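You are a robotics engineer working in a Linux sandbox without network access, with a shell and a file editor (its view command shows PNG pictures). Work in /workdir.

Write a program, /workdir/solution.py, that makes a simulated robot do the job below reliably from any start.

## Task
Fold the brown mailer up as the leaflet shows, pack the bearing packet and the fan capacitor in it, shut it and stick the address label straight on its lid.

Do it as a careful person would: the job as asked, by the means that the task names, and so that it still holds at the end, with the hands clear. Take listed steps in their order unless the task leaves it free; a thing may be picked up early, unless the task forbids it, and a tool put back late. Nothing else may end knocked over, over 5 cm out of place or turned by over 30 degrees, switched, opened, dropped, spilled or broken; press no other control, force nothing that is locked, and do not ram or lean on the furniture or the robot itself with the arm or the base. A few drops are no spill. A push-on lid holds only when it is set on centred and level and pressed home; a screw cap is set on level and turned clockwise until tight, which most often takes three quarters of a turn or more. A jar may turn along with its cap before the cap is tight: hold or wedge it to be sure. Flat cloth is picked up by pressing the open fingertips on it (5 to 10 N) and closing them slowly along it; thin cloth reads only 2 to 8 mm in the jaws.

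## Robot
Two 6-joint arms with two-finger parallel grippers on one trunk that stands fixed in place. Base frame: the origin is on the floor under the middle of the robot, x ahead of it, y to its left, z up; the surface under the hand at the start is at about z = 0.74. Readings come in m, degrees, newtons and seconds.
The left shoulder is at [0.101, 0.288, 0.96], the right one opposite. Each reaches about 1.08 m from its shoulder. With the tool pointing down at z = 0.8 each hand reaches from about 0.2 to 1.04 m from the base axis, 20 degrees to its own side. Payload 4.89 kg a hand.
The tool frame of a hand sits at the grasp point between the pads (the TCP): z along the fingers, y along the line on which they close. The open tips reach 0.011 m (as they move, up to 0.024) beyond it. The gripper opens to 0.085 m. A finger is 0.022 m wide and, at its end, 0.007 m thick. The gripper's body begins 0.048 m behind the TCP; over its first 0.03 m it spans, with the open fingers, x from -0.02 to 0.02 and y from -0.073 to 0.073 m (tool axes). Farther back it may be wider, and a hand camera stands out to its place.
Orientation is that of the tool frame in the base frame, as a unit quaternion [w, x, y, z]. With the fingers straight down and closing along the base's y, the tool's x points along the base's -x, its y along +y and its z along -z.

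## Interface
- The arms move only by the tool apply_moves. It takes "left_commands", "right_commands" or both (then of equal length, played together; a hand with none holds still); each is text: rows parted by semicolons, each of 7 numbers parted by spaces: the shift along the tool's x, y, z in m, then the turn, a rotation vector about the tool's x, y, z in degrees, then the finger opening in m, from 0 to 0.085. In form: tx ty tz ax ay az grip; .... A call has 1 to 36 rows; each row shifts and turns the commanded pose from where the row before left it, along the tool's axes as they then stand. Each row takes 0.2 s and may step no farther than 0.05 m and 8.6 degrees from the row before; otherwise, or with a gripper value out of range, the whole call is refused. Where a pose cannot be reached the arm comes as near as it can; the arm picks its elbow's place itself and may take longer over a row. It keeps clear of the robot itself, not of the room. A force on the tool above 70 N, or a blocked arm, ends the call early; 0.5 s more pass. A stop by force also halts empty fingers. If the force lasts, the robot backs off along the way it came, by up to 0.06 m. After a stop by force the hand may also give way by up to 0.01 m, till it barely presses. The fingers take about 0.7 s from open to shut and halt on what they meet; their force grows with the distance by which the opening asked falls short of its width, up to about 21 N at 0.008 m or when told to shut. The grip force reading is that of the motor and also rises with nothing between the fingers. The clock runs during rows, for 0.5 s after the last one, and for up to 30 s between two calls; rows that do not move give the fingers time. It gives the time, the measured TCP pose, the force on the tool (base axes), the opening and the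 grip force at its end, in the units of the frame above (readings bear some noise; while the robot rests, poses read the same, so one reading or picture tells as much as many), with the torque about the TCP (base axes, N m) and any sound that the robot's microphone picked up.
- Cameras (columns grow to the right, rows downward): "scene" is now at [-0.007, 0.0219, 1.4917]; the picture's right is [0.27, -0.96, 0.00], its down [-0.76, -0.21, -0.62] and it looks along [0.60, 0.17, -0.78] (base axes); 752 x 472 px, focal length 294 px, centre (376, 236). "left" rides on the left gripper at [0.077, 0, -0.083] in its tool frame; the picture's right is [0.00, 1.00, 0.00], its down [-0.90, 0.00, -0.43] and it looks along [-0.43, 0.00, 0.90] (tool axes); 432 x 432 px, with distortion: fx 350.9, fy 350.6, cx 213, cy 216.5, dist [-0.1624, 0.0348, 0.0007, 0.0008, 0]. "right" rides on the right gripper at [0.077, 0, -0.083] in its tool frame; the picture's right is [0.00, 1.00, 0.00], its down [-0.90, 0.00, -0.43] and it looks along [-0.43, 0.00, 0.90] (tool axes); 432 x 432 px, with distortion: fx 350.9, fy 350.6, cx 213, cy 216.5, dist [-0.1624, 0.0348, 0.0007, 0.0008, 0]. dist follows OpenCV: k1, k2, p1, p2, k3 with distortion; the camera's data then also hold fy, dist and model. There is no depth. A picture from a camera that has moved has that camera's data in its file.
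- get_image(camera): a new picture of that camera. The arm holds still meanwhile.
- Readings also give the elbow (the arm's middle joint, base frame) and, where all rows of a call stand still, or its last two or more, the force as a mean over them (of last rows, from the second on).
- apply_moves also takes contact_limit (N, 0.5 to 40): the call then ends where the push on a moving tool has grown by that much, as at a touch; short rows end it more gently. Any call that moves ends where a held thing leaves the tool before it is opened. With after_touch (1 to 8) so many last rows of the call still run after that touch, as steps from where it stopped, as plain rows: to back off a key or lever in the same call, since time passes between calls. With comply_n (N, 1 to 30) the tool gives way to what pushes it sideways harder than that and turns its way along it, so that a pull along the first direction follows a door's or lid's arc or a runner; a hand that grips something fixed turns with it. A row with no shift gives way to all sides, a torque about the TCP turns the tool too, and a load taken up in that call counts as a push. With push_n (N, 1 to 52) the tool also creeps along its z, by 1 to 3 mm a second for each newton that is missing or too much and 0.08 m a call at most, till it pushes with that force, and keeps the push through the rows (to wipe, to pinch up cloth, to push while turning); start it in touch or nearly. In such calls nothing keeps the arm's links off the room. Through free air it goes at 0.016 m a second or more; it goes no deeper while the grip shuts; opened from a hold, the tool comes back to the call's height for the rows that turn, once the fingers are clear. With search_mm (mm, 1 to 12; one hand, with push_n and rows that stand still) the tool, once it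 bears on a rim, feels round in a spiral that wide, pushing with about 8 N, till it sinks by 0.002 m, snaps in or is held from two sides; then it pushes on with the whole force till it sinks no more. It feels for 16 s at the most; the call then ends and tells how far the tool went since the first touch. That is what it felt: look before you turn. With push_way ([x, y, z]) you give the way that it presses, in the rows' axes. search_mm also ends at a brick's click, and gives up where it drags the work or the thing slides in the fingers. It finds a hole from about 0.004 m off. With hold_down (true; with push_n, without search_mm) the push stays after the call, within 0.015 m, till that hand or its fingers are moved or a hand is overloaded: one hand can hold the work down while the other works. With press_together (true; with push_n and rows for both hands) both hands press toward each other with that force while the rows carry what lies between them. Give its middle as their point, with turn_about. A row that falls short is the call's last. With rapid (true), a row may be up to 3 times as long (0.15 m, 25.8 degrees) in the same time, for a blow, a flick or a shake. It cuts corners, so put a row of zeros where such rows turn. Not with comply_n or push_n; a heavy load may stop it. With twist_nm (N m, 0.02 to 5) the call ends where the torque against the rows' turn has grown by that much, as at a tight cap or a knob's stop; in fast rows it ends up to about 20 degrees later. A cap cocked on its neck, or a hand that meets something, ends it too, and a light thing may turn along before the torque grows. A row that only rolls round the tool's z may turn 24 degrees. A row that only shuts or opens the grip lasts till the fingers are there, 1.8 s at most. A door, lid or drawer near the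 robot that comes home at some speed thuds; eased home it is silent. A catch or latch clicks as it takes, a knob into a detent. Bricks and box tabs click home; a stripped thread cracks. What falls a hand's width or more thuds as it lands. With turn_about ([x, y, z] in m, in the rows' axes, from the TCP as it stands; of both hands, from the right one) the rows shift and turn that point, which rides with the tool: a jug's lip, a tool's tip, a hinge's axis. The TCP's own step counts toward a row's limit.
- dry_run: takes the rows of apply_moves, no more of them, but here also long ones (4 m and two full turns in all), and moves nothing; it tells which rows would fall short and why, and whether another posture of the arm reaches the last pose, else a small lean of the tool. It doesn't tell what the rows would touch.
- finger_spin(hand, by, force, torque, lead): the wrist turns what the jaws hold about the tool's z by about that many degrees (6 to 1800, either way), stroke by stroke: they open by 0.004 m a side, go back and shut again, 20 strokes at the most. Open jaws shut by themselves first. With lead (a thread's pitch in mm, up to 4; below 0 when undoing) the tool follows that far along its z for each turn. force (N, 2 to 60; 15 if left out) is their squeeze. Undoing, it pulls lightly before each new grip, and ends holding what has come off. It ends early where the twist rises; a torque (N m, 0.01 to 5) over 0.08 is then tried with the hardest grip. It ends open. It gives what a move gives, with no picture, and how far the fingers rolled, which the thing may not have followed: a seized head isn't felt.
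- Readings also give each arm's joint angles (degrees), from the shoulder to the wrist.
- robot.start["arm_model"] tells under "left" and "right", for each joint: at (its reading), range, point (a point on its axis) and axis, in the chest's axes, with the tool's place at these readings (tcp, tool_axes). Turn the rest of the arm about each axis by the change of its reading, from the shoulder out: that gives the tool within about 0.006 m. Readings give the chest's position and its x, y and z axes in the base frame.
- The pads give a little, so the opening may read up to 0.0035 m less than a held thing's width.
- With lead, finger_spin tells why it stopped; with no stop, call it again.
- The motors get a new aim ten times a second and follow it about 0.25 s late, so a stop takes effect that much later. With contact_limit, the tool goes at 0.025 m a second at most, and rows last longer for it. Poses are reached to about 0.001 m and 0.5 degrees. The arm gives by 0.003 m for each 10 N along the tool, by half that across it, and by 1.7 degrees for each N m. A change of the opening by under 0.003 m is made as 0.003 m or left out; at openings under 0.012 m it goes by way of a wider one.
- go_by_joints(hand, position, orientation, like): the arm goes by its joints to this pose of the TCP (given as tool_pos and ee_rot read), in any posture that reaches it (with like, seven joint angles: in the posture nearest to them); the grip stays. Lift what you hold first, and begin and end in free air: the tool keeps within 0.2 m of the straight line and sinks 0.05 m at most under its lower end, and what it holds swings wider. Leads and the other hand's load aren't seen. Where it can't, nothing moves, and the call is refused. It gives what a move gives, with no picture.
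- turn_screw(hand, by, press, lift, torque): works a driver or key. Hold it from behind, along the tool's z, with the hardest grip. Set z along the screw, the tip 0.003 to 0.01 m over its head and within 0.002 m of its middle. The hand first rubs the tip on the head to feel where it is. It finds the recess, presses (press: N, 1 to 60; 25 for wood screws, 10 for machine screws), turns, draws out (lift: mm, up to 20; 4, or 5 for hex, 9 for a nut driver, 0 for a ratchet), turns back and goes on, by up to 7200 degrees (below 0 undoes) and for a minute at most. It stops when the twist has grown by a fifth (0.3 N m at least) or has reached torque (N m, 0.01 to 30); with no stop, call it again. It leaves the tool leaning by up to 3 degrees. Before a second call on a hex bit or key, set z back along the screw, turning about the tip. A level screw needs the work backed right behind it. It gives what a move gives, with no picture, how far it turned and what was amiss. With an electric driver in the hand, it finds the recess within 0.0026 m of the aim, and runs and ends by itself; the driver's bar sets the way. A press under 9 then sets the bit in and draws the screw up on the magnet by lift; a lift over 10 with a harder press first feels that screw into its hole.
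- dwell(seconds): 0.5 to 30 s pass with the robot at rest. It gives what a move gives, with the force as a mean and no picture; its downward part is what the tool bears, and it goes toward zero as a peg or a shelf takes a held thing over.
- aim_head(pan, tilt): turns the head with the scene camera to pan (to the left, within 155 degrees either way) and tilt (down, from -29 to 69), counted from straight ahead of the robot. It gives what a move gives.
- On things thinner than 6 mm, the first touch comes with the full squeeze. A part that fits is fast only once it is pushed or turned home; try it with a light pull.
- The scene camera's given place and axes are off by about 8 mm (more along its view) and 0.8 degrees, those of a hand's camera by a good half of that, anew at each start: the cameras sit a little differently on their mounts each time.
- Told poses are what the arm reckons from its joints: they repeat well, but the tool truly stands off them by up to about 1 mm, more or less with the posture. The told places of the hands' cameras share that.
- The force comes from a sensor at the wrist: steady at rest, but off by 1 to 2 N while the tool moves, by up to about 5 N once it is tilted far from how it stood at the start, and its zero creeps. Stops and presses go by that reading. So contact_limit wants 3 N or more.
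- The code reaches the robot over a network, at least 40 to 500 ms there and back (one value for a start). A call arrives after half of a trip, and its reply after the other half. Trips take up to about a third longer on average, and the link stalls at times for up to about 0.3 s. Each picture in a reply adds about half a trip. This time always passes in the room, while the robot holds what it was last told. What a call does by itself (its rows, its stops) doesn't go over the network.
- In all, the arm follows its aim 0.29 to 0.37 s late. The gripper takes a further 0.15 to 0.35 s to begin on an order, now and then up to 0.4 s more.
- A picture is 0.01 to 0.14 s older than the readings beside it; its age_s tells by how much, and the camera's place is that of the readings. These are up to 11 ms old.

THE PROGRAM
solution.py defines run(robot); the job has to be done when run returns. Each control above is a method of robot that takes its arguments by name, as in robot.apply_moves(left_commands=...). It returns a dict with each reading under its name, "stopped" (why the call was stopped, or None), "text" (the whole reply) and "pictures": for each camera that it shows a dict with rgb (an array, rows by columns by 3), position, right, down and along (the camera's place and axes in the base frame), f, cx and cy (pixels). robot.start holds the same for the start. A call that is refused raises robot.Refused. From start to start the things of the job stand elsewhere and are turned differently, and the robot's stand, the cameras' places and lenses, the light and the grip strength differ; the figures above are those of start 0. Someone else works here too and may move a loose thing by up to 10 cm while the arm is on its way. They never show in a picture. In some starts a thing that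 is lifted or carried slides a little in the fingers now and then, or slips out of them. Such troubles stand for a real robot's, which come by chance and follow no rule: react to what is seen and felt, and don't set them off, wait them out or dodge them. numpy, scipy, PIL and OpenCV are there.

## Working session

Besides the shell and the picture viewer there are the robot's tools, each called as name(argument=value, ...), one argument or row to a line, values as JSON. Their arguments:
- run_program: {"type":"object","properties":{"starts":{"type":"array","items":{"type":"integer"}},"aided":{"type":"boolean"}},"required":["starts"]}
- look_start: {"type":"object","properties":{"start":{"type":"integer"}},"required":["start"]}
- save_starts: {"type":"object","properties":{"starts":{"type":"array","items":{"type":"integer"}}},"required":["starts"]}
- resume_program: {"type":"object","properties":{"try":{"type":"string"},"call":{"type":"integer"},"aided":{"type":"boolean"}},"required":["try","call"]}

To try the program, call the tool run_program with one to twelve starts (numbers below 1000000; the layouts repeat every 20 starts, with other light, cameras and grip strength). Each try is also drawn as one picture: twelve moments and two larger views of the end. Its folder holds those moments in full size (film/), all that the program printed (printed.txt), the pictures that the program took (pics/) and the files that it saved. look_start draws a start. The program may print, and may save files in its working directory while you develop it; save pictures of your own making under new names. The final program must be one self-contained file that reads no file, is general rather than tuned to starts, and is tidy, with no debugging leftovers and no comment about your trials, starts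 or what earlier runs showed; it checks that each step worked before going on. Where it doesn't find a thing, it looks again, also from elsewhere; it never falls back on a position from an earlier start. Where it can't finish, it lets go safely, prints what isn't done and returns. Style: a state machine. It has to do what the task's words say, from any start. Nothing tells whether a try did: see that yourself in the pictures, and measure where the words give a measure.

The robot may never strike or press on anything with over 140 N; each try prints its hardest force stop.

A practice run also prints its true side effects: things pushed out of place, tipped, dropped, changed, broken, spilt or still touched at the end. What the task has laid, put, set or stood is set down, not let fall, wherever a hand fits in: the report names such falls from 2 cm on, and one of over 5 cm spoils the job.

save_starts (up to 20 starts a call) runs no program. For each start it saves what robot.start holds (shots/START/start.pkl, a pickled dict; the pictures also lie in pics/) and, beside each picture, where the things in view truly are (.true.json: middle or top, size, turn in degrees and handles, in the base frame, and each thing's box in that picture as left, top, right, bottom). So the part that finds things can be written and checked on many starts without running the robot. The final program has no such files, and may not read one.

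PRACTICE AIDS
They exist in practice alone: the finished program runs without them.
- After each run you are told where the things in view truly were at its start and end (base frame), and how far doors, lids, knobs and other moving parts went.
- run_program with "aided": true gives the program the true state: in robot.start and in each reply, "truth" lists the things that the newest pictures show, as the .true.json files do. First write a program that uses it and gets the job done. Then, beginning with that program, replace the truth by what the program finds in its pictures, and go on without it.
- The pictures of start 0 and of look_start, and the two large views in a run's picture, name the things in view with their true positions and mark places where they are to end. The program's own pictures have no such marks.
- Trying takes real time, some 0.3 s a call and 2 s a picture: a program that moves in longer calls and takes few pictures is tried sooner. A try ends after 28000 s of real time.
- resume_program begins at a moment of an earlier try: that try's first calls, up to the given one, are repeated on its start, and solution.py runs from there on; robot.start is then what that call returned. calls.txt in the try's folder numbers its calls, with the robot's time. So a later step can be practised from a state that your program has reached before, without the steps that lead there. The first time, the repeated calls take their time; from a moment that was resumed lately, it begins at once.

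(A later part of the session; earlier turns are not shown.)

run_program(
  starts=[132,133,134,135,142,145,140,146,149,150],
)

```text
start 132: the program ran to its end; ended at 851 s after 422 calls; force stops 0; side effects: none; picture: runs/108_start132/film.png
truly, at the start (base frame, m): brown mailer middle [0.654, 0.074, 0.741], turned 127.0 degrees; bearing packet middle [0.764, 0.315, 0.749], turned 51.0 degrees; brown mailer inside top [0.651, 0.072, 0.743], turned 127.0 degrees; fan capacitor middle [0.621, 0.412, 0.749], turned -149.0 degrees; address label middle [0.601, -0.286, 0.81], turned -82.0 degrees; label feeder middle [0.656, -0.278, 0.792], turned -82.0 degrees; brown mailer left lid wing middle [0.571, -0.125, 0.741], turned to 0.0 degrees (shut 90.0, open 0.0); brown mailer left back ear middle [0.654, -0.079, 0.741], turned to 0.0 degrees (shut 90.0, open 0.0); brown mailer left inner wall middle [0.773, -0.086, 0.741], turned to 0.0 degrees (shut 90.0, open 0.0); brown mailer left wall top middle [0.753, -0.058, 0.741], turned to 0.0 degrees (shut 90.0, open 0.0); brown mailer left outer wall middle [0.732, -0.03, 0.741], turned to 0.0 degrees (shut 90.0, open 0.0); brown mailer lid middle [0.506, -0.036, 0.741], turned to -0.0 degrees (shut 90.0, open 0.0); brown mailer back wall middle [0.579, 0.018, 0.741], turned to -0.0 degrees (shut 90.0, open 0.0); brown mailer right front ear middle [0.655, 0.227, 0.741], turned to -0.0 degrees (shut 90.0, open 0.0); brown mailer tuck flap middle [0.436, -0.089, 0.741], turned to -0.0 degrees (shut 90.0, open 0.0); brown mailer right inner wall middle [0.535, 0.234, 0.741], turned to 0.0 degrees (shut 90.0, open 0.0)
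truly, at the end (base frame, m): address label middle [0.549, 0.068, 0.804], turned -91.0 degrees; label feeder middle [0.656, -0.278, 0.792], turned -82.0 degrees; brown mailer left wall top middle [0.554, 0.186, 0.805], turned to 83.5 degrees (shut 90.0, open 0.0); brown mailer left outer wall middle [0.554, 0.19, 0.773], turned to 89.6 degrees (shut 90.0, open 0.0); brown mailer left inner wall middle [0.554, 0.183, 0.774], turned to 95.8 degrees (shut 90.0, open 0.0); brown mailer left lid wing middle [0.554, 0.179, 0.779], turned to 89.0 degrees (shut 90.0, open 0.0)
truly, parts that move: brown mailer left lid wing turns from 90 (shut) to 0 (open) degrees: 0 at the start, 0 to 94.7 on the way, 89 at the end; brown mailer left back ear turns from 90 (shut) to 0 (open) degrees: 0 at the start, -31.5 to 143.6 on the way, 89.6 at the end; brown mailer left inner wall turns from 90 (shut) to 0 (open) degrees: 0 at the start, 0 to 99.2 on the way, 95.8 at the end; brown mailer left wall top turns from 90 (shut) to 0 (open) degrees: 0 at the start, 0 to 96.7 on the way, 83.5 at the end; brown mailer left outer wall turns from 90 (shut) to 0 (open) degrees: 0 at the start, 0 to 90.4 on the way, 89.6 at the end; brown mailer lid turns from 90 (shut) to 0 (open) degrees: -0 at the start, -1.1 to 91.2 on the way, 91.2 at the end; brown mailer back wall turns from 90 (shut) to 0 (open) degrees: -0 at the start, -0.5 to 149 on the way, 91 at the end; brown mailer right front ear turns from 90 (shut) to 0 (open) degrees: -0 at the start, -38.3 to 144 on the way, 89.5 at the end

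start 133: the program ran to its end; ended at 916 s after 389 calls; force stops 0; side effects: none; picture: runs/108_start133/film.png
truly, at the start (base frame, m): brown mailer middle [0.624, 0.017, 0.741], turned -64.0 degrees; bearing packet middle [0.633, 0.322, 0.749], turned -167.0 degrees; brown mailer inside top [0.628, 0.019, 0.743], turned -64.0 degrees; fan capacitor middle [0.78, 0.321, 0.749], turned 145.0 degrees; address label middle [0.737, -0.273, 0.81], turned -60.0 degrees; brown mailer left lid wing middle [0.743, 0.197, 0.741], turned to 0.0 degrees (shut 90.0, open 0.0); brown mailer left back ear middle [0.654, 0.167, 0.741], turned to 0.0 degrees (shut 90.0, open 0.0); brown mailer left inner wall middle [0.538, 0.197, 0.741], turned to 0.0 degrees (shut 90.0, open 0.0); brown mailer left wall top middle [0.553, 0.166, 0.741], turned to 0.0 degrees (shut 90.0, open 0.0); brown mailer right front ear middle [0.595, -0.133, 0.741], turned to -0.0 degrees (shut 90.0, open 0.0); brown mailer left outer wall middle [0.568, 0.134, 0.741], turned to 0.0 degrees (shut 90.0, open 0.0); brown mailer front wall middle [0.541, -0.023, 0.741], turned to 0.0 degrees (shut 90.0, open 0.0); brown mailer right outer wall middle [0.681, -0.1, 0.741], turned to 0.0 degrees (shut 90.0, open 0.0); brown mailer right wall top middle [0.696, -0.131, 0.741], turned to 0.0 degrees (shut 90.0, open 0.0); brown mailer right inner wall middle [0.711, -0.162, 0.741], turned to 0.0 degrees (shut 90.0, open 0.0); brown mailer lid middle [0.79, 0.097, 0.741], turned to -0.0 degrees (shut 90.0, open 0.0)
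truly, at the end (base frame, m): address label middle [0.588, 0.068, 0.804], turned -90.0 degrees; brown mailer left wall top middle [0.593, 0.186, 0.805], turned to 82.5 degrees (shut 90.0, open 0.0); brown mailer left outer wall middle [0.593, 0.19, 0.773], turned to 89.6 degrees (shut 90.0, open 0.0); brown mailer left inner wall middle [0.593, 0.183, 0.774], turned to 96.9 degrees (shut 90.0, open 0.0); brown mailer left lid wing middle [0.593, 0.179, 0.779], turned to 89.0 degrees (shut 90.0, open 0.0)
truly, parts that move: brown mailer left lid wing turns from 90 (shut) to 0 (open) degrees: 0 at the start, 0 to 94.1 on the way, 89 at the end; brown mailer left back ear turns from 90 (shut) to 0 (open) degrees: 0 at the start, -31.8 to 143.5 on the way, 89.6 at the end; brown mailer left inner wall turns from 90 (shut) to 0 (open) degrees: 0 at the start, 0 to 100.2 on the way, 96.9 at the end; brown mailer left wall top turns from 90 (shut) to 0 (open) degrees: 0 at the start, 0 to 98.2 on the way, 82.5 at the end; brown mailer right front ear turns from 90 (shut) to 0 (open) degrees: -0 at the start, -34.3 to 141.9 on the way, 89.5 at the end; brown mailer left outer wall turns from 90 (shut) to 0 (open) degrees: 0 at the start, 0 to 90.4 on the way, 89.6 at the end; brown mailer front wall turns from 90 (shut) to 0 (open) degrees: 0 at the start, -1.4 to 148.4 on the way, 89.4 at the end; brown mailer right outer wall turns from 90 (shut) to 0 (open) degrees: 0 at the start, -0.2 to 90.2 on the way, 89.6 at the end

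start 134: the program ran to its end; ended at 1012 s after 442 calls; force stops 0; side effects: none; picture: runs/108_start134/film.png
truly, at the start (base frame, m): brown mailer middle [0.699, -0.147, 0.741], turned 73.0 degrees; bearing packet middle [0.567, 0.123, 0.749], turned 88.0 degrees; brown mailer inside top [0.696, -0.146, 0.743], turned 73.0 degrees; fan capacitor middle [0.724, 0.217, 0.749], turned -34.0 degrees; address label middle [0.809, -0.424, 0.81], turned -83.0 degrees; brown mailer left inner wall middle [0.642, -0.338, 0.741], turned to 0.0 degrees (shut 90.0, open 0.0); brown mailer left wall top middle [0.652, -0.305, 0.741], turned to 0.0 degrees (shut 90.0, open 0.0); brown mailer left outer wall middle [0.662, -0.272, 0.741], turned to 0.0 degrees (shut 90.0, open 0.0); brown mailer right lid wing middle [0.554, 0.012, 0.741], turned to 0.0 degrees (shut 90.0, open 0.0); brown mailer left front ear middle [0.752, -0.291, 0.741], turned to -0.0 degrees (shut 90.0, open 0.0); label feeder middle [0.863, -0.418, 0.792], turned -83.0 degrees; brown mailer right back ear middle [0.647, -0.004, 0.741], turned to 0.0 degrees (shut 90.0, open 0.0); brown mailer right inner wall middle [0.757, 0.043, 0.741], turned to 0.0 degrees (shut 90.0, open 0.0); brown mailer left back ear middle [0.576, -0.238, 0.741], turned to 0.0 degrees (shut 90.0, open 0.0); brown mailer right wall top middle [0.747, 0.011, 0.741], turned to 0.0 degrees (shut 90.0, open 0.0); brown mailer right outer wall middle [0.737, -0.023, 0.741], turned to 0.0 degrees (shut 90.0, open 0.0)
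truly, at the end (base frame, m): address label middle [0.547, 0.074, 0.804], turned -90.0 degrees; brown mailer left wall top middle [0.55, 0.189, 0.805], turned to 82.9 degrees (shut 90.0, open 0.0); brown mailer left outer wall middle [0.55, 0.193, 0.773], turned to 89.6 degrees (shut 90.0, open 0.0); brown mailer left inner wall middle [0.55, 0.186, 0.774], turned to 96.4 degrees (shut 90.0, open 0.0); brown mailer left lid wing middle [0.551, 0.182, 0.779], turned to 89.0 degrees (shut 90.0, open 0.0)
truly, parts that move: brown mailer left inner wall turns from 90 (shut) to 0 (open) degrees: 0 at the start, 0 to 99 on the way, 96.4 at the end; brown mailer left wall top turns from 90 (shut) to 0 (open) degrees: 0 at the start, 0 to 97.3 on the way, 82.9 at the end; brown mailer left outer wall turns from 90 (shut) to 0 (open) degrees: 0 at the start, 0 to 90.4 on the way, 89.6 at the end; brown mailer right lid wing turns from 90 (shut) to 0 (open) degrees: 0 at the start, 0 to 95.5 on the way, 89 at the end; brown mailer left front ear turns from 90 (shut) to 0 (open) degrees: -0 at the start, -37.3 to 143.3 on the way, 89.5 at the end; brown mailer right back ear turns from 90 (shut) to 0 (open) degrees: 0 at the start, -31.8 to 142.7 on the way, 89.6 at the end; brown mailer right inner wall turns from 90 (shut) to 0 (open) degrees: 0 at the start, 0 to 98.2 on the way, 96.1 at the end; brown mailer left back ear turns from 90 (shut) to 0 (open) degrees: 0 at the start, -31.8 to 143.5 on the way, 89.6 at the end

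start 135: the program ran to its end; ended at 948 s after 386 calls; force stops 0; side effects: none; picture: runs/108_start135/film.png
truly, at the start (base frame, m): brown mailer middle [0.631, 0.03, 0.741], turned -115.0 degrees; bearing packet middle [0.618, 0.33, 0.749], turned -152.0 degrees; brown mailer inside top [0.634, 0.028, 0.743], turned -115.0 degrees; fan capacitor middle [0.727, 0.376, 0.749], turned 120.0 degrees; address label middle [0.748, -0.281, 0.81], turned -81.0 degrees; brown mailer right back ear middle [0.662, -0.12, 0.741], turned to 0.0 degrees (shut 90.0, open 0.0); brown mailer right outer wall middle [0.576, -0.088, 0.741], turned to 0.0 degrees (shut 90.0, open 0.0); brown mailer right wall top middle [0.561, -0.119, 0.741], turned to 0.0 degrees (shut 90.0, open 0.0); brown mailer right lid wing middle [0.752, -0.149, 0.741], turned to 0.0 degrees (shut 90.0, open 0.0); brown mailer right inner wall middle [0.546, -0.15, 0.741], turned to 0.0 degrees (shut 90.0, open 0.0); brown mailer back wall middle [0.715, -0.009, 0.741], turned to -0.0 degrees (shut 90.0, open 0.0); brown mailer lid middle [0.798, -0.048, 0.741], turned to -0.0 degrees (shut 90.0, open 0.0); brown mailer left inner wall middle [0.715, 0.21, 0.741], turned to 0.0 degrees (shut 90.0, open 0.0); brown mailer right front ear middle [0.496, -0.042, 0.741], turned to -0.0 degrees (shut 90.0, open 0.0); brown mailer left front ear middle [0.6, 0.18, 0.741], turned to -0.0 degrees (shut 90.0, open 0.0); label feeder middle [0.803, -0.272, 0.792], turned -81.0 degrees
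truly, at the end (base frame, m): address label middle [0.591, 0.063, 0.804], turned -90.0 degrees; brown mailer left wall top middle [0.594, 0.181, 0.805], turned to 83.1 degrees (shut 90.0, open 0.0); brown mailer left outer wall middle [0.594, 0.184, 0.773], turned to 89.6 degrees (shut 90.0, open 0.0)
truly, parts that move: brown mailer right back ear turns from 90 (shut) to 0 (open) degrees: 0 at the start, -28.1 to 145.2 on the way, 89.6 at the end; brown mailer right outer wall turns from 90 (shut) to 0 (open) degrees: 0 at the start, -0.2 to 90.4 on the way, 89.6 at the end; brown mailer right wall top turns from 90 (shut) to 0 (open) degrees: 0 at the start, 0 to 99.6 on the way, 83.3 at the end; brown mailer right lid wing turns from 90 (shut) to 0 (open) degrees: 0 at the start, 0 to 95.3 on the way, 89 at the end; brown mailer right inner wall turns from 90 (shut) to 0 (open) degrees: 0 at the start, 0 to 98 on the way, 96 at the end; brown mailer back wall turns from 90 (shut) to 0 (open) degrees: -0 at the start, -0.5 to 148.2 on the way, 90.9 at the end; brown mailer lid turns from 90 (shut) to 0 (open) degrees: -0 at the start, -0 to 91.3 on the way, 91.3 at the end; brown mailer left inner wall turns from 90 (shut) to 0 (open) degrees: 0 at the start, 0 to 99.2 on the way, 96.2 at the end

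start 142: the program ran to its end; ended at 915 s after 454 calls; force stops 2, the hardest at 70 N; side effects: none; picture: runs/108_start142/film.png
truly, at the start (base frame, m): brown mailer middle [0.589, 0.108, 0.741], turned 167.0 degrees; bearing packet middle [0.444, 0.358, 0.749], turned 59.0 degrees; brown mailer inside top [0.588, 0.104, 0.743], turned 167.0 degrees; fan capacitor middle [0.431, 0.257, 0.749], turned -53.0 degrees; address label middle [0.721, -0.198, 0.81], turned -126.0 degrees; brown mailer left lid wing middle [0.656, -0.098, 0.741], turned to 0.0 degrees (shut 90.0, open 0.0); brown mailer lid middle [0.548, -0.072, 0.741], turned to -0.0 degrees (shut 90.0, open 0.0); brown mailer tuck flap middle [0.529, -0.158, 0.741], turned to -0.0 degrees (shut 90.0, open 0.0); label feeder middle [0.765, -0.23, 0.792], turned -126.0 degrees; brown mailer left back ear middle [0.688, -0.009, 0.741], turned to 0.0 degrees (shut 90.0, open 0.0); brown mailer front wall middle [0.609, 0.198, 0.741], turned to 0.0 degrees (shut 90.0, open 0.0); brown mailer back wall middle [0.568, 0.017, 0.741], turned to -0.0 degrees (shut 90.0, open 0.0); brown mailer right front ear middle [0.49, 0.224, 0.741], turned to -0.0 degrees (shut 90.0, open 0.0); brown mailer left front ear middle [0.729, 0.17, 0.741], turned to -0.0 degrees (shut 90.0, open 0.0); brown mailer right lid wing middle [0.44, -0.049, 0.741], turned to 0.0 degrees (shut 90.0, open 0.0); brown mailer left outer wall middle [0.716, 0.079, 0.741], turned to 0.0 degrees (shut 90.0, open 0.0)
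truly, at the end (base frame, m): address label middle [0.55, 0.071, 0.804], turned -91.0 degrees; brown mailer left wall top middle [0.553, 0.189, 0.805], turned to 82.1 degrees (shut 90.0, open 0.0); brown mailer left outer wall middle [0.553, 0.192, 0.773], turned to 89.6 degrees (shut 90.0, open 0.0); brown mailer left inner wall middle [0.553, 0.185, 0.774], turned to 97.2 degrees (shut 90.0, open 0.0); brown mailer left lid wing middle [0.553, 0.181, 0.779], turned to 89.0 degrees (shut 90.0, open 0.0)
truly, parts that move: brown mailer left lid wing turns from 90 (shut) to 0 (open) degrees: 0 at the start, 0 to 94.7 on the way, 89 at the end; brown mailer lid turns from 90 (shut) to 0 (open) degrees: -0 at the start, -0 to 91.4 on the way, 91.4 at the end; brown mailer tuck flap turns from 90 (shut) to 0 (open) degrees: -0 at the start, -0 to 106.9 on the way, 88.2 at the end; brown mailer left back ear turns from 90 (shut) to 0 (open) degrees: 0 at the start, -32.2 to 142.3 on the way, 89.6 at the end; brown mailer front wall turns from 90 (shut) to 0 (open) degrees: 0 at the start, -0.8 to 148.7 on the way, 89.4 at the end; brown mailer back wall turns from 90 (shut) to 0 (open) degrees: -0 at the start, -0.5 to 149.2 on the way, 90.9 at the end; brown mailer right front ear turns from 90 (shut) to 0 (open) degrees: -0 at the start, -35.6 to 144.3 on the way, 89.5 at the end; brown mailer left front ear turns from 90 (shut) to 0 (open) degrees: -0 at the start, -35.6 to 143 on the way, 89.5 at the end
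bring_to_edge: stopped in row 7 (left hand): the force on the tool changed by as much as was asked; the commanded pose now lies on the row's line, as far along as the tool got

start 145: the program ran to its end; ended at 1014 s after 421 calls; force stops 0; side effects: none; picture: runs/108_start145/film.png
truly, at the start (base frame, m): brown mailer middle [0.65, 0.256, 0.741], turned -100.0 degrees; bearing packet middle [0.669, 0.552, 0.749], turned -132.0 degrees; brown mailer inside top [0.654, 0.256, 0.743], turned -100.0 degrees; fan capacitor middle [0.881, 0.46, 0.749], turned 125.0 degrees; address label middle [0.792, -0.137, 0.81], turned -97.0 degrees; brown mailer right inner wall middle [0.615, 0.06, 0.741], turned to 0.0 degrees (shut 90.0, open 0.0); brown mailer right wall top middle [0.621, 0.094, 0.741], turned to 0.0 degrees (shut 90.0, open 0.0); label feeder middle [0.847, -0.144, 0.792], turned -97.0 degrees; brown mailer right back ear middle [0.719, 0.12, 0.741], turned to 0.0 degrees (shut 90.0, open 0.0); brown mailer right outer wall middle [0.627, 0.128, 0.741], turned to 0.0 degrees (shut 90.0, open 0.0); brown mailer left front ear middle [0.581, 0.393, 0.741], turned to -0.0 degrees (shut 90.0, open 0.0); brown mailer right lid wing middle [0.813, 0.115, 0.741], turned to 0.0 degrees (shut 90.0, open 0.0); brown mailer right front ear middle [0.538, 0.152, 0.741], turned to -0.0 degrees (shut 90.0, open 0.0); brown mailer left inner wall middle [0.685, 0.452, 0.741], turned to 0.0 degrees (shut 90.0, open 0.0); brown mailer left wall top middle [0.679, 0.419, 0.741], turned to 0.0 degrees (shut 90.0, open 0.0); brown mailer front wall middle [0.558, 0.273, 0.741], turned to 0.0 degrees (shut 90.0, open 0.0)
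truly, at the end (base frame, m): address label middle [0.588, 0.066, 0.804], turned -90.0 degrees; brown mailer left wall top middle [0.589, 0.185, 0.805], turned to 83.4 degrees (shut 90.0, open 0.0); brown mailer left outer wall middle [0.589, 0.188, 0.773], turned to 89.6 degrees (shut 90.0, open 0.0); brown mailer left inner wall middle [0.589, 0.181, 0.774], turned to 96.0 degrees (shut 90.0, open 0.0); brown mailer left lid wing middle [0.59, 0.177, 0.779], turned to 89.0 degrees (shut 90.0, open 0.0)
truly, parts that move: brown mailer right inner wall turns from 90 (shut) to 0 (open) degrees: 0 at the start, -0.2 to 99.1 on the way, 96.5 at the end; brown mailer right wall top turns from 90 (shut) to 0 (open) degrees: 0 at the start, -0.1 to 99.7 on the way, 82.8 at the end; brown mailer right back ear turns from 90 (shut) to 0 (open) degrees: 0 at the start, -30.5 to 144.5 on the way, 89.6 at the end; brown mailer right outer wall turns from 90 (shut) to 0 (open) degrees: 0 at the start, -0.2 to 90.4 on the way, 89.6 at the end; brown mailer left front ear turns from 90 (shut) to 0 (open) degrees: -0 at the start, -32.8 to 144.5 on the way, 89.5 at the end; brown mailer right lid wing turns from 90 (shut) to 0 (open) degrees: 0 at the start, 0 to 95.2 on the way, 89 at the end; brown mailer right front ear turns from 90 (shut) to 0 (open) degrees: -0 at the start, -32.8 to 146.2 on the way, 89.5 at the end; brown mailer left inner wall turns from 90 (shut) to 0 (open) degrees: 0 at the start, 0 to 99.8 on the way, 96 at the end

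start 140: the program ran to its end; ended at 754 s after 369 calls; force stops 0; side effects: none; picture: runs/108_start140/film.png
truly, at the start (base frame, m): brown mailer middle [0.49, 0.082, 0.741], turned -89.0 degrees; bearing packet middle [0.679, 0.474, 0.749], turned 154.0 degrees; brown mailer inside top [0.494, 0.082, 0.743], turned -89.0 degrees; fan capacitor middle [0.579, 0.408, 0.749], turned 7.0 degrees; address label middle [0.745, -0.123, 0.81], turned -117.0 degrees; brown mailer left inner wall middle [0.489, 0.281, 0.741], turned to 0.0 degrees (shut 90.0, open 0.0); brown mailer left wall top middle [0.489, 0.246, 0.741], turned to 0.0 degrees (shut 90.0, open 0.0); brown mailer left back ear middle [0.581, 0.205, 0.741], turned to 0.0 degrees (shut 90.0, open 0.0); brown mailer right back ear middle [0.583, -0.04, 0.741], turned to 0.0 degrees (shut 90.0, open 0.0); brown mailer left outer wall middle [0.489, 0.212, 0.741], turned to 0.0 degrees (shut 90.0, open 0.0); brown mailer right outer wall middle [0.492, -0.048, 0.741], turned to 0.0 degrees (shut 90.0, open 0.0); brown mailer right wall top middle [0.492, -0.083, 0.741], turned to 0.0 degrees (shut 90.0, open 0.0); brown mailer left lid wing middle [0.675, 0.194, 0.741], turned to 0.0 degrees (shut 90.0, open 0.0); brown mailer right inner wall middle [0.492, -0.118, 0.741], turned to 0.0 degrees (shut 90.0, open 0.0); brown mailer right lid wing middle [0.677, -0.027, 0.741], turned to 0.0 degrees (shut 90.0, open 0.0); brown mailer back wall middle [0.584, 0.083, 0.741], turned to -0.0 degrees (shut 90.0, open 0.0)
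truly, at the end (base frame, m): address label middle [0.551, 0.122, 0.804], turned -90.0 degrees; brown mailer left wall top middle [0.552, 0.238, 0.805], turned to 82.2 degrees (shut 90.0, open 0.0); brown mailer left outer wall middle [0.552, 0.242, 0.773], turned to 89.6 degrees (shut 90.0, open 0.0); brown mailer left inner wall middle [0.552, 0.235, 0.774], turned to 97.1 degrees (shut 90.0, open 0.0); brown mailer left lid wing middle [0.553, 0.231, 0.779], turned to 89.0 degrees (shut 90.0, open 0.0)
truly, parts that move: brown mailer left inner wall turns from 90 (shut) to 0 (open) degrees: 0 at the start, 0 to 101.2 on the way, 97.1 at the end; brown mailer left wall top turns from 90 (shut) to 0 (open) degrees: 0 at the start, 0 to 94.5 on the way, 82.2 at the end; brown mailer left back ear turns from 90 (shut) to 0 (open) degrees: 0 at the start, -32 to 144 on the way, 89.6 at the end; brown mailer right back ear turns from 90 (shut) to 0 (open) degrees: 0 at the start, -32 to 143 on the way, 89.5 at the end; brown mailer left outer wall turns from 90 (shut) to 0 (open) degrees: 0 at the start, 0 to 90.4 on the way, 89.6 at the end; brown mailer right outer wall turns from 90 (shut) to 0 (open) degrees: 0 at the start, -0.2 to 90 on the way, 89.6 at the end; brown mailer right wall top turns from 90 (shut) to 0 (open) degrees: 0 at the start, 0 to 98.9 on the way, 82.7 at the end; brown mailer left lid wing turns from 90 (shut) to 0 (open) degrees: 0 at the start, 0 to 92.3 on the way, 89 at the end

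start 146: the program ran to its end; ended at 853 s after 447 calls; force stops 3, the hardest at 70 N; side effects: none; picture: runs/108_start146/film.png
truly, at the start (base frame, m): brown mailer middle [0.563, 0.084, 0.741], turned -29.0 degrees; bearing packet middle [0.451, 0.319, 0.749], turned -131.0 degrees; brown mailer inside top [0.565, 0.088, 0.743], turned -29.0 degrees; fan capacitor middle [0.552, 0.485, 0.749], turned 167.0 degrees; address label middle [0.51, -0.286, 0.81], turned -82.0 degrees; brown mailer right front ear middle [0.626, -0.055, 0.741], turned to -0.0 degrees (shut 90.0, open 0.0); brown mailer front wall middle [0.518, 0.003, 0.741], turned to 0.0 degrees (shut 90.0, open 0.0); label feeder middle [0.565, -0.278, 0.792], turned -82.0 degrees; brown mailer tuck flap middle [0.695, 0.322, 0.741], turned to -0.0 degrees (shut 90.0, open 0.0); brown mailer left lid wing middle [0.557, 0.3, 0.741], turned to 0.0 degrees (shut 90.0, open 0.0); brown mailer right outer wall middle [0.677, 0.021, 0.741], turned to 0.0 degrees (shut 90.0, open 0.0); brown mailer lid middle [0.653, 0.245, 0.741], turned to -0.0 degrees (shut 90.0, open 0.0); brown mailer right wall top middle [0.707, 0.004, 0.741], turned to 0.0 degrees (shut 90.0, open 0.0); brown mailer right inner wall middle [0.737, -0.013, 0.741], turned to 0.0 degrees (shut 90.0, open 0.0); brown mailer left front ear middle [0.412, 0.063, 0.741], turned to -0.0 degrees (shut 90.0, open 0.0); brown mailer left back ear middle [0.501, 0.224, 0.741], turned to 0.0 degrees (shut 90.0, open 0.0)
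truly, at the end (base frame, m): address label middle [0.55, 0.066, 0.804], turned -91.0 degrees; label feeder middle [0.565, -0.278, 0.792], turned -82.0 degrees; brown mailer left wall top middle [0.553, 0.185, 0.805], turned to 82.1 degrees (shut 90.0, open 0.0); brown mailer left outer wall middle [0.553, 0.188, 0.773], turned to 89.6 degrees (shut 90.0, open 0.0); brown mailer left inner wall middle [0.553, 0.181, 0.774], turned to 97.2 degrees (shut 90.0, open 0.0); brown mailer left lid wing middle [0.554, 0.177, 0.779], turned to 89.0 degrees (shut 90.0, open 0.0)
truly, parts that move: brown mailer right front ear turns from 90 (shut) to 0 (open) degrees: -0 at the start, -40.6 to 143.8 on the way, 89.5 at the end; brown mailer front wall turns from 90 (shut) to 0 (open) degrees: 0 at the start, -1.1 to 149.9 on the way, 89.4 at the end; brown mailer tuck flap turns from 90 (shut) to 0 (open) degrees: -0 at the start, -0 to 107.2 on the way, 88.3 at the end; brown mailer left lid wing turns from 90 (shut) to 0 (open) degrees: 0 at the start, 0 to 94.3 on the way, 89 at the end; brown mailer right outer wall turns from 90 (shut) to 0 (open) degrees: 0 at the start, -0.2 to 90.4 on the way, 89.6 at the end; brown mailer lid turns from 90 (shut) to 0 (open) degrees: -0 at the start, -0 to 91.3 on the way, 91.3 at the end; brown mailer right wall top turns from 90 (shut) to 0 (open) degrees: 0 at the start, 0 to 99.7 on the way, 82.8 at the end; brown mailer right inner wall turns from 90 (shut) to 0 (open) degrees: 0 at the start, 0 to 99.2 on the way, 96.5 at the end
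bring_to_edge: the bearing packet is not in the fingers

start 149: the program ran to its end; ended at 890 s after 414 calls; force stops 0; side effects: none; picture: runs/108_start149/film.png
truly, at the start (base frame, m): brown mailer middle [0.722, -0.057, 0.741], turned -56.0 degrees; bearing packet middle [0.668, 0.227, 0.749], turned 20.0 degrees; brown mailer inside top [0.725, -0.055, 0.743], turned -56.0 degrees; fan capacitor middle [0.869, 0.235, 0.749], turned -149.0 degrees; address label middle [0.711, -0.475, 0.81], turned -80.0 degrees; brown mailer left inner wall middle [0.61, 0.108, 0.741], turned to 0.0 degrees (shut 90.0, open 0.0); brown mailer left wall top middle [0.63, 0.08, 0.741], turned to 0.0 degrees (shut 90.0, open 0.0); brown mailer left outer wall middle [0.649, 0.051, 0.741], turned to 0.0 degrees (shut 90.0, open 0.0); brown mailer left back ear middle [0.729, 0.096, 0.741], turned to 0.0 degrees (shut 90.0, open 0.0); brown mailer right front ear middle [0.715, -0.21, 0.741], turned to -0.0 degrees (shut 90.0, open 0.0); brown mailer left front ear middle [0.577, -0.007, 0.741], turned to -0.0 degrees (shut 90.0, open 0.0); brown mailer right wall top middle [0.814, -0.193, 0.741], turned to 0.0 degrees (shut 90.0, open 0.0); brown mailer right outer wall middle [0.795, -0.164, 0.741], turned to 0.0 degrees (shut 90.0, open 0.0); brown mailer right inner wall middle [0.833, -0.222, 0.741], turned to 0.0 degrees (shut 90.0, open 0.0); brown mailer front wall middle [0.645, -0.109, 0.741], turned to 0.0 degrees (shut 90.0, open 0.0); label feeder middle [0.766, -0.466, 0.792], turned -80.0 degrees
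truly, at the end (base frame, m): address label middle [0.644, 0.063, 0.804], turned -89.0 degrees; label feeder middle [0.766, -0.466, 0.792], turned -80.0 degrees; brown mailer left wall top middle [0.641, 0.181, 0.805], turned to 82.3 degrees (shut 90.0, open 0.0)
truly, parts that move: brown mailer left inner wall turns from 90 (shut) to 0 (open) degrees: 0 at the start, 0 to 101.3 on the way, 97.1 at the end; brown mailer left wall top turns from 90 (shut) to 0 (open) degrees: 0 at the start, 0 to 94.3 on the way, 82.3 at the end; brown mailer left outer wall turns from 90 (shut) to 0 (open) degrees: 0 at the start, 0 to 90.4 on the way, 89.6 at the end; brown mailer left back ear turns from 90 (shut) to 0 (open) degrees: 0 at the start, -29.2 to 143.3 on the way, 89.6 at the end; brown mailer right front ear turns from 90 (shut) to 0 (open) degrees: -0 at the start, -29.8 to 145.1 on the way, 89.5 at the end; brown mailer left front ear turns from 90 (shut) to 0 (open) degrees: -0 at the start, -29.8 to 144.1 on the way, 89.5 at the end; brown mailer right wall top turns from 90 (shut) to 0 (open) degrees: 0 at the start, 0 to 98.6 on the way, 83.1 at the end; brown mailer right outer wall turns from 90 (shut) to 0 (open) degrees: 0 at the start, -0.2 to 90.1 on the way, 89.6 at the end
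bring_to_edge: the fan capacitor is not in the fingers

start 150: the program ran to its end; ended at 814 s after 388 calls; force stops 0; side effects: none; picture: runs/108_start150/film.png
truly, at the start (base frame, m): brown mailer middle [0.713, 0.056, 0.741], turned -124.0 degrees; bearing packet middle [0.62, 0.395, 0.749], turned 1.0 degrees; brown mailer inside top [0.717, 0.054, 0.743], turned -124.0 degrees; fan capacitor middle [0.784, 0.376, 0.749], turned 58.0 degrees; address label middle [0.882, -0.254, 0.81], turned -64.0 degrees; brown mailer right inner wall middle [0.601, -0.108, 0.741], turned to 0.0 degrees (shut 90.0, open 0.0); brown mailer left front ear middle [0.707, 0.209, 0.741], turned to -0.0 degrees (shut 90.0, open 0.0); brown mailer right wall top middle [0.62, -0.08, 0.741], turned to 0.0 degrees (shut 90.0, open 0.0); brown mailer right outer wall middle [0.64, -0.051, 0.741], turned to 0.0 degrees (shut 90.0, open 0.0); brown mailer right front ear middle [0.569, 0.007, 0.741], turned to -0.0 degrees (shut 90.0, open 0.0); brown mailer left inner wall middle [0.826, 0.221, 0.741], turned to 0.0 degrees (shut 90.0, open 0.0); brown mailer left wall top middle [0.806, 0.192, 0.741], turned to 0.0 degrees (shut 90.0, open 0.0); brown mailer left outer wall middle [0.787, 0.164, 0.741], turned to 0.0 degrees (shut 90.0, open 0.0); brown mailer right back ear middle [0.72, -0.097, 0.741], turned to 0.0 degrees (shut 90.0, open 0.0); brown mailer front wall middle [0.637, 0.108, 0.741], turned to 0.0 degrees (shut 90.0, open 0.0); brown mailer right lid wing middle [0.804, -0.14, 0.741], turned to 0.0 degrees (shut 90.0, open 0.0)
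truly, at the end (base frame, m): address label middle [0.641, 0.074, 0.804], turned -90.0 degrees; brown mailer left wall top middle [0.643, 0.19, 0.805], turned to 83.0 degrees (shut 90.0, open 0.0)
truly, parts that move: brown mailer right inner wall turns from 90 (shut) to 0 (open) degrees: 0 at the start, 0 to 98.3 on the way, 95.9 at the end; brown mailer left front ear turns from 90 (shut) to 0 (open) degrees: -0 at the start, -41.7 to 142 on the way, 89.5 at the end; brown mailer right wall top turns from 90 (shut) to 0 (open) degrees: 0 at the start, 0 to 98.7 on the way, 83.4 at the end; brown mailer right outer wall turns from 90 (shut) to 0 (open) degrees: 0 at the start, -0.2 to 90.4 on the way, 89.6 at the end; brown mailer right front ear turns from 90 (shut) to 0 (open) degrees: -0 at the start, -41.7 to 142.5 on the way, 89.5 at the end; brown mailer left inner wall turns from 90 (shut) to 0 (open) degrees: 0 at the start, 0 to 99.7 on the way, 96.3 at the end; brown mailer left wall top turns from 90 (shut) to 0 (open) degrees: 0 at the start, 0 to 97.6 on the way, 83 at the end; brown mailer left outer wall turns from 90 (shut) to 0 (open) degrees: 0 at the start, 0 to 90.3 on the way, 89.6 at the end
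```

```bash
cd /workdir; cat dev/sheet.py; python3 dev/sheet.py 108 | cut -c1-150
```

```text
# sheet.py RUN: per try, the last look into the open box and the last view of the shut one
import sys,glob,json,os,numpy as np,cv2
cells=[]
for d in sorted(glob.glob(f'/workdir/runs/{sys.argv[1]}_start*')):
    P=[(int(os.path.basename(f).split('_')[0]),f) for f in glob.glob(d+'/pics/*_left.json')];P.sort()
    J=[(f,json.load(open(f))) for _,f in P]
    inside=[f for f,j in J if abs(j['position'][2]-1.0787)<0.006 and abs(j['along'][2]+0.996)<0.004]
    ims=[]
    for f in (inside[-1] if inside else J[0][0],J[-1][0]):
        im=cv2.imread(f[:-4]+'png')[::-1,::-1]
        ims.append(cv2.resize(im[81:351,81:351],(300,300),interpolation=cv2.INTER_CUBIC))
    c=np.hstack(ims).copy();cv2.putText(c,d.split('start')[-1],(4,20),0,0.7,(0,255,255),2);cells.append(c)
    print(os.path.basename(d),open(d+'/printed.txt').read().replace('\n',' | ')[:300])
while len(cells)%3: cells.append(0*cells[0])
cv2.imwrite('/workdir/dev/v.png',np.vstack([np.hstack(cells[i:i+3]) for i in range(0,len(cells),3)]))
108_start132 
108_start133 
108_start134 
108_start135 
108_start140 
108_start142 bring_to_edge: stopped in row 7 (left hand): the force on the tool changed by as much as was asked; the commanded pose now lies on the ro
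108_start145 
108_start146 bring_to_edge: the bearing packet is not in the fingers | 
108_start149 bring_to_edge: the fan capacitor is not in the fingers | 
108_start150 
```

View /workdir/dev/v.png

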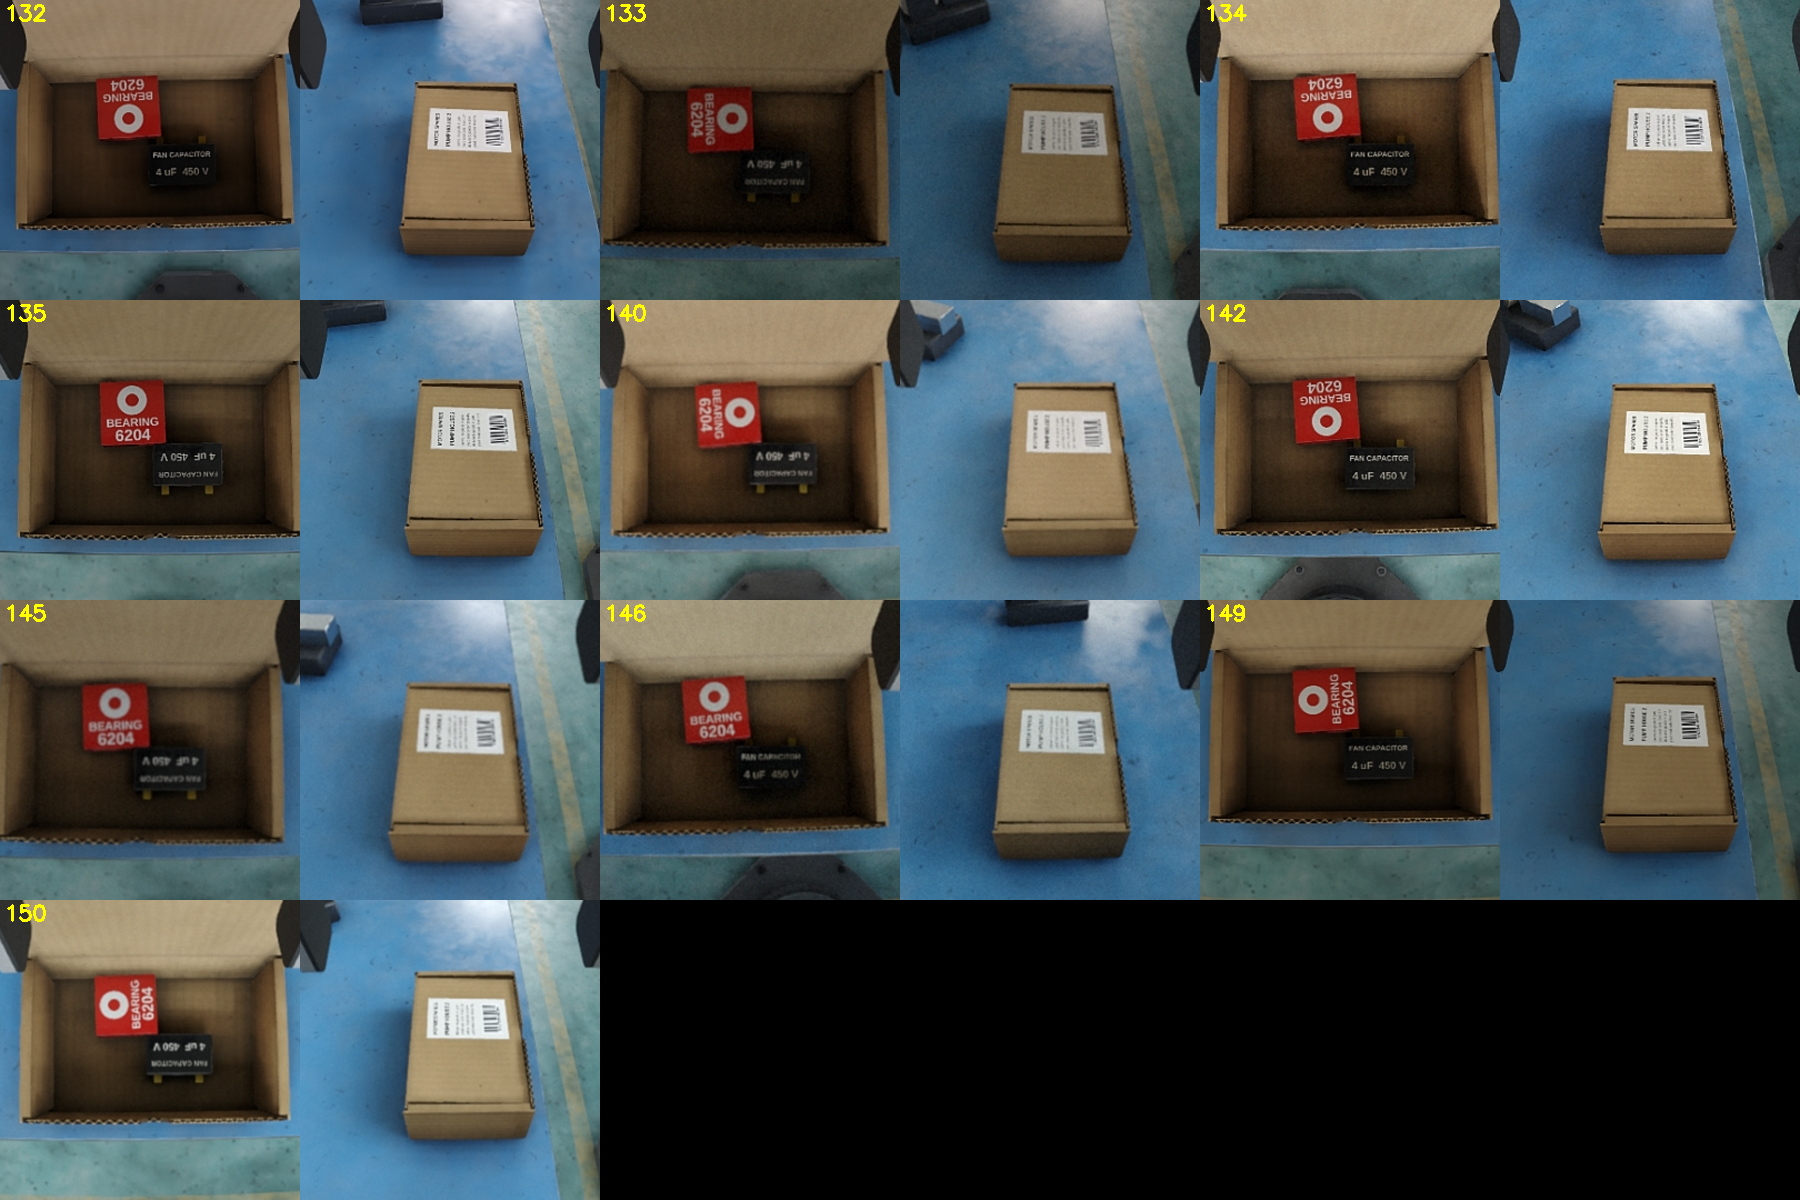

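```bash
cd /workdir; cmp solution.py dev/clean_108.py && echo same
```

```text
same
```

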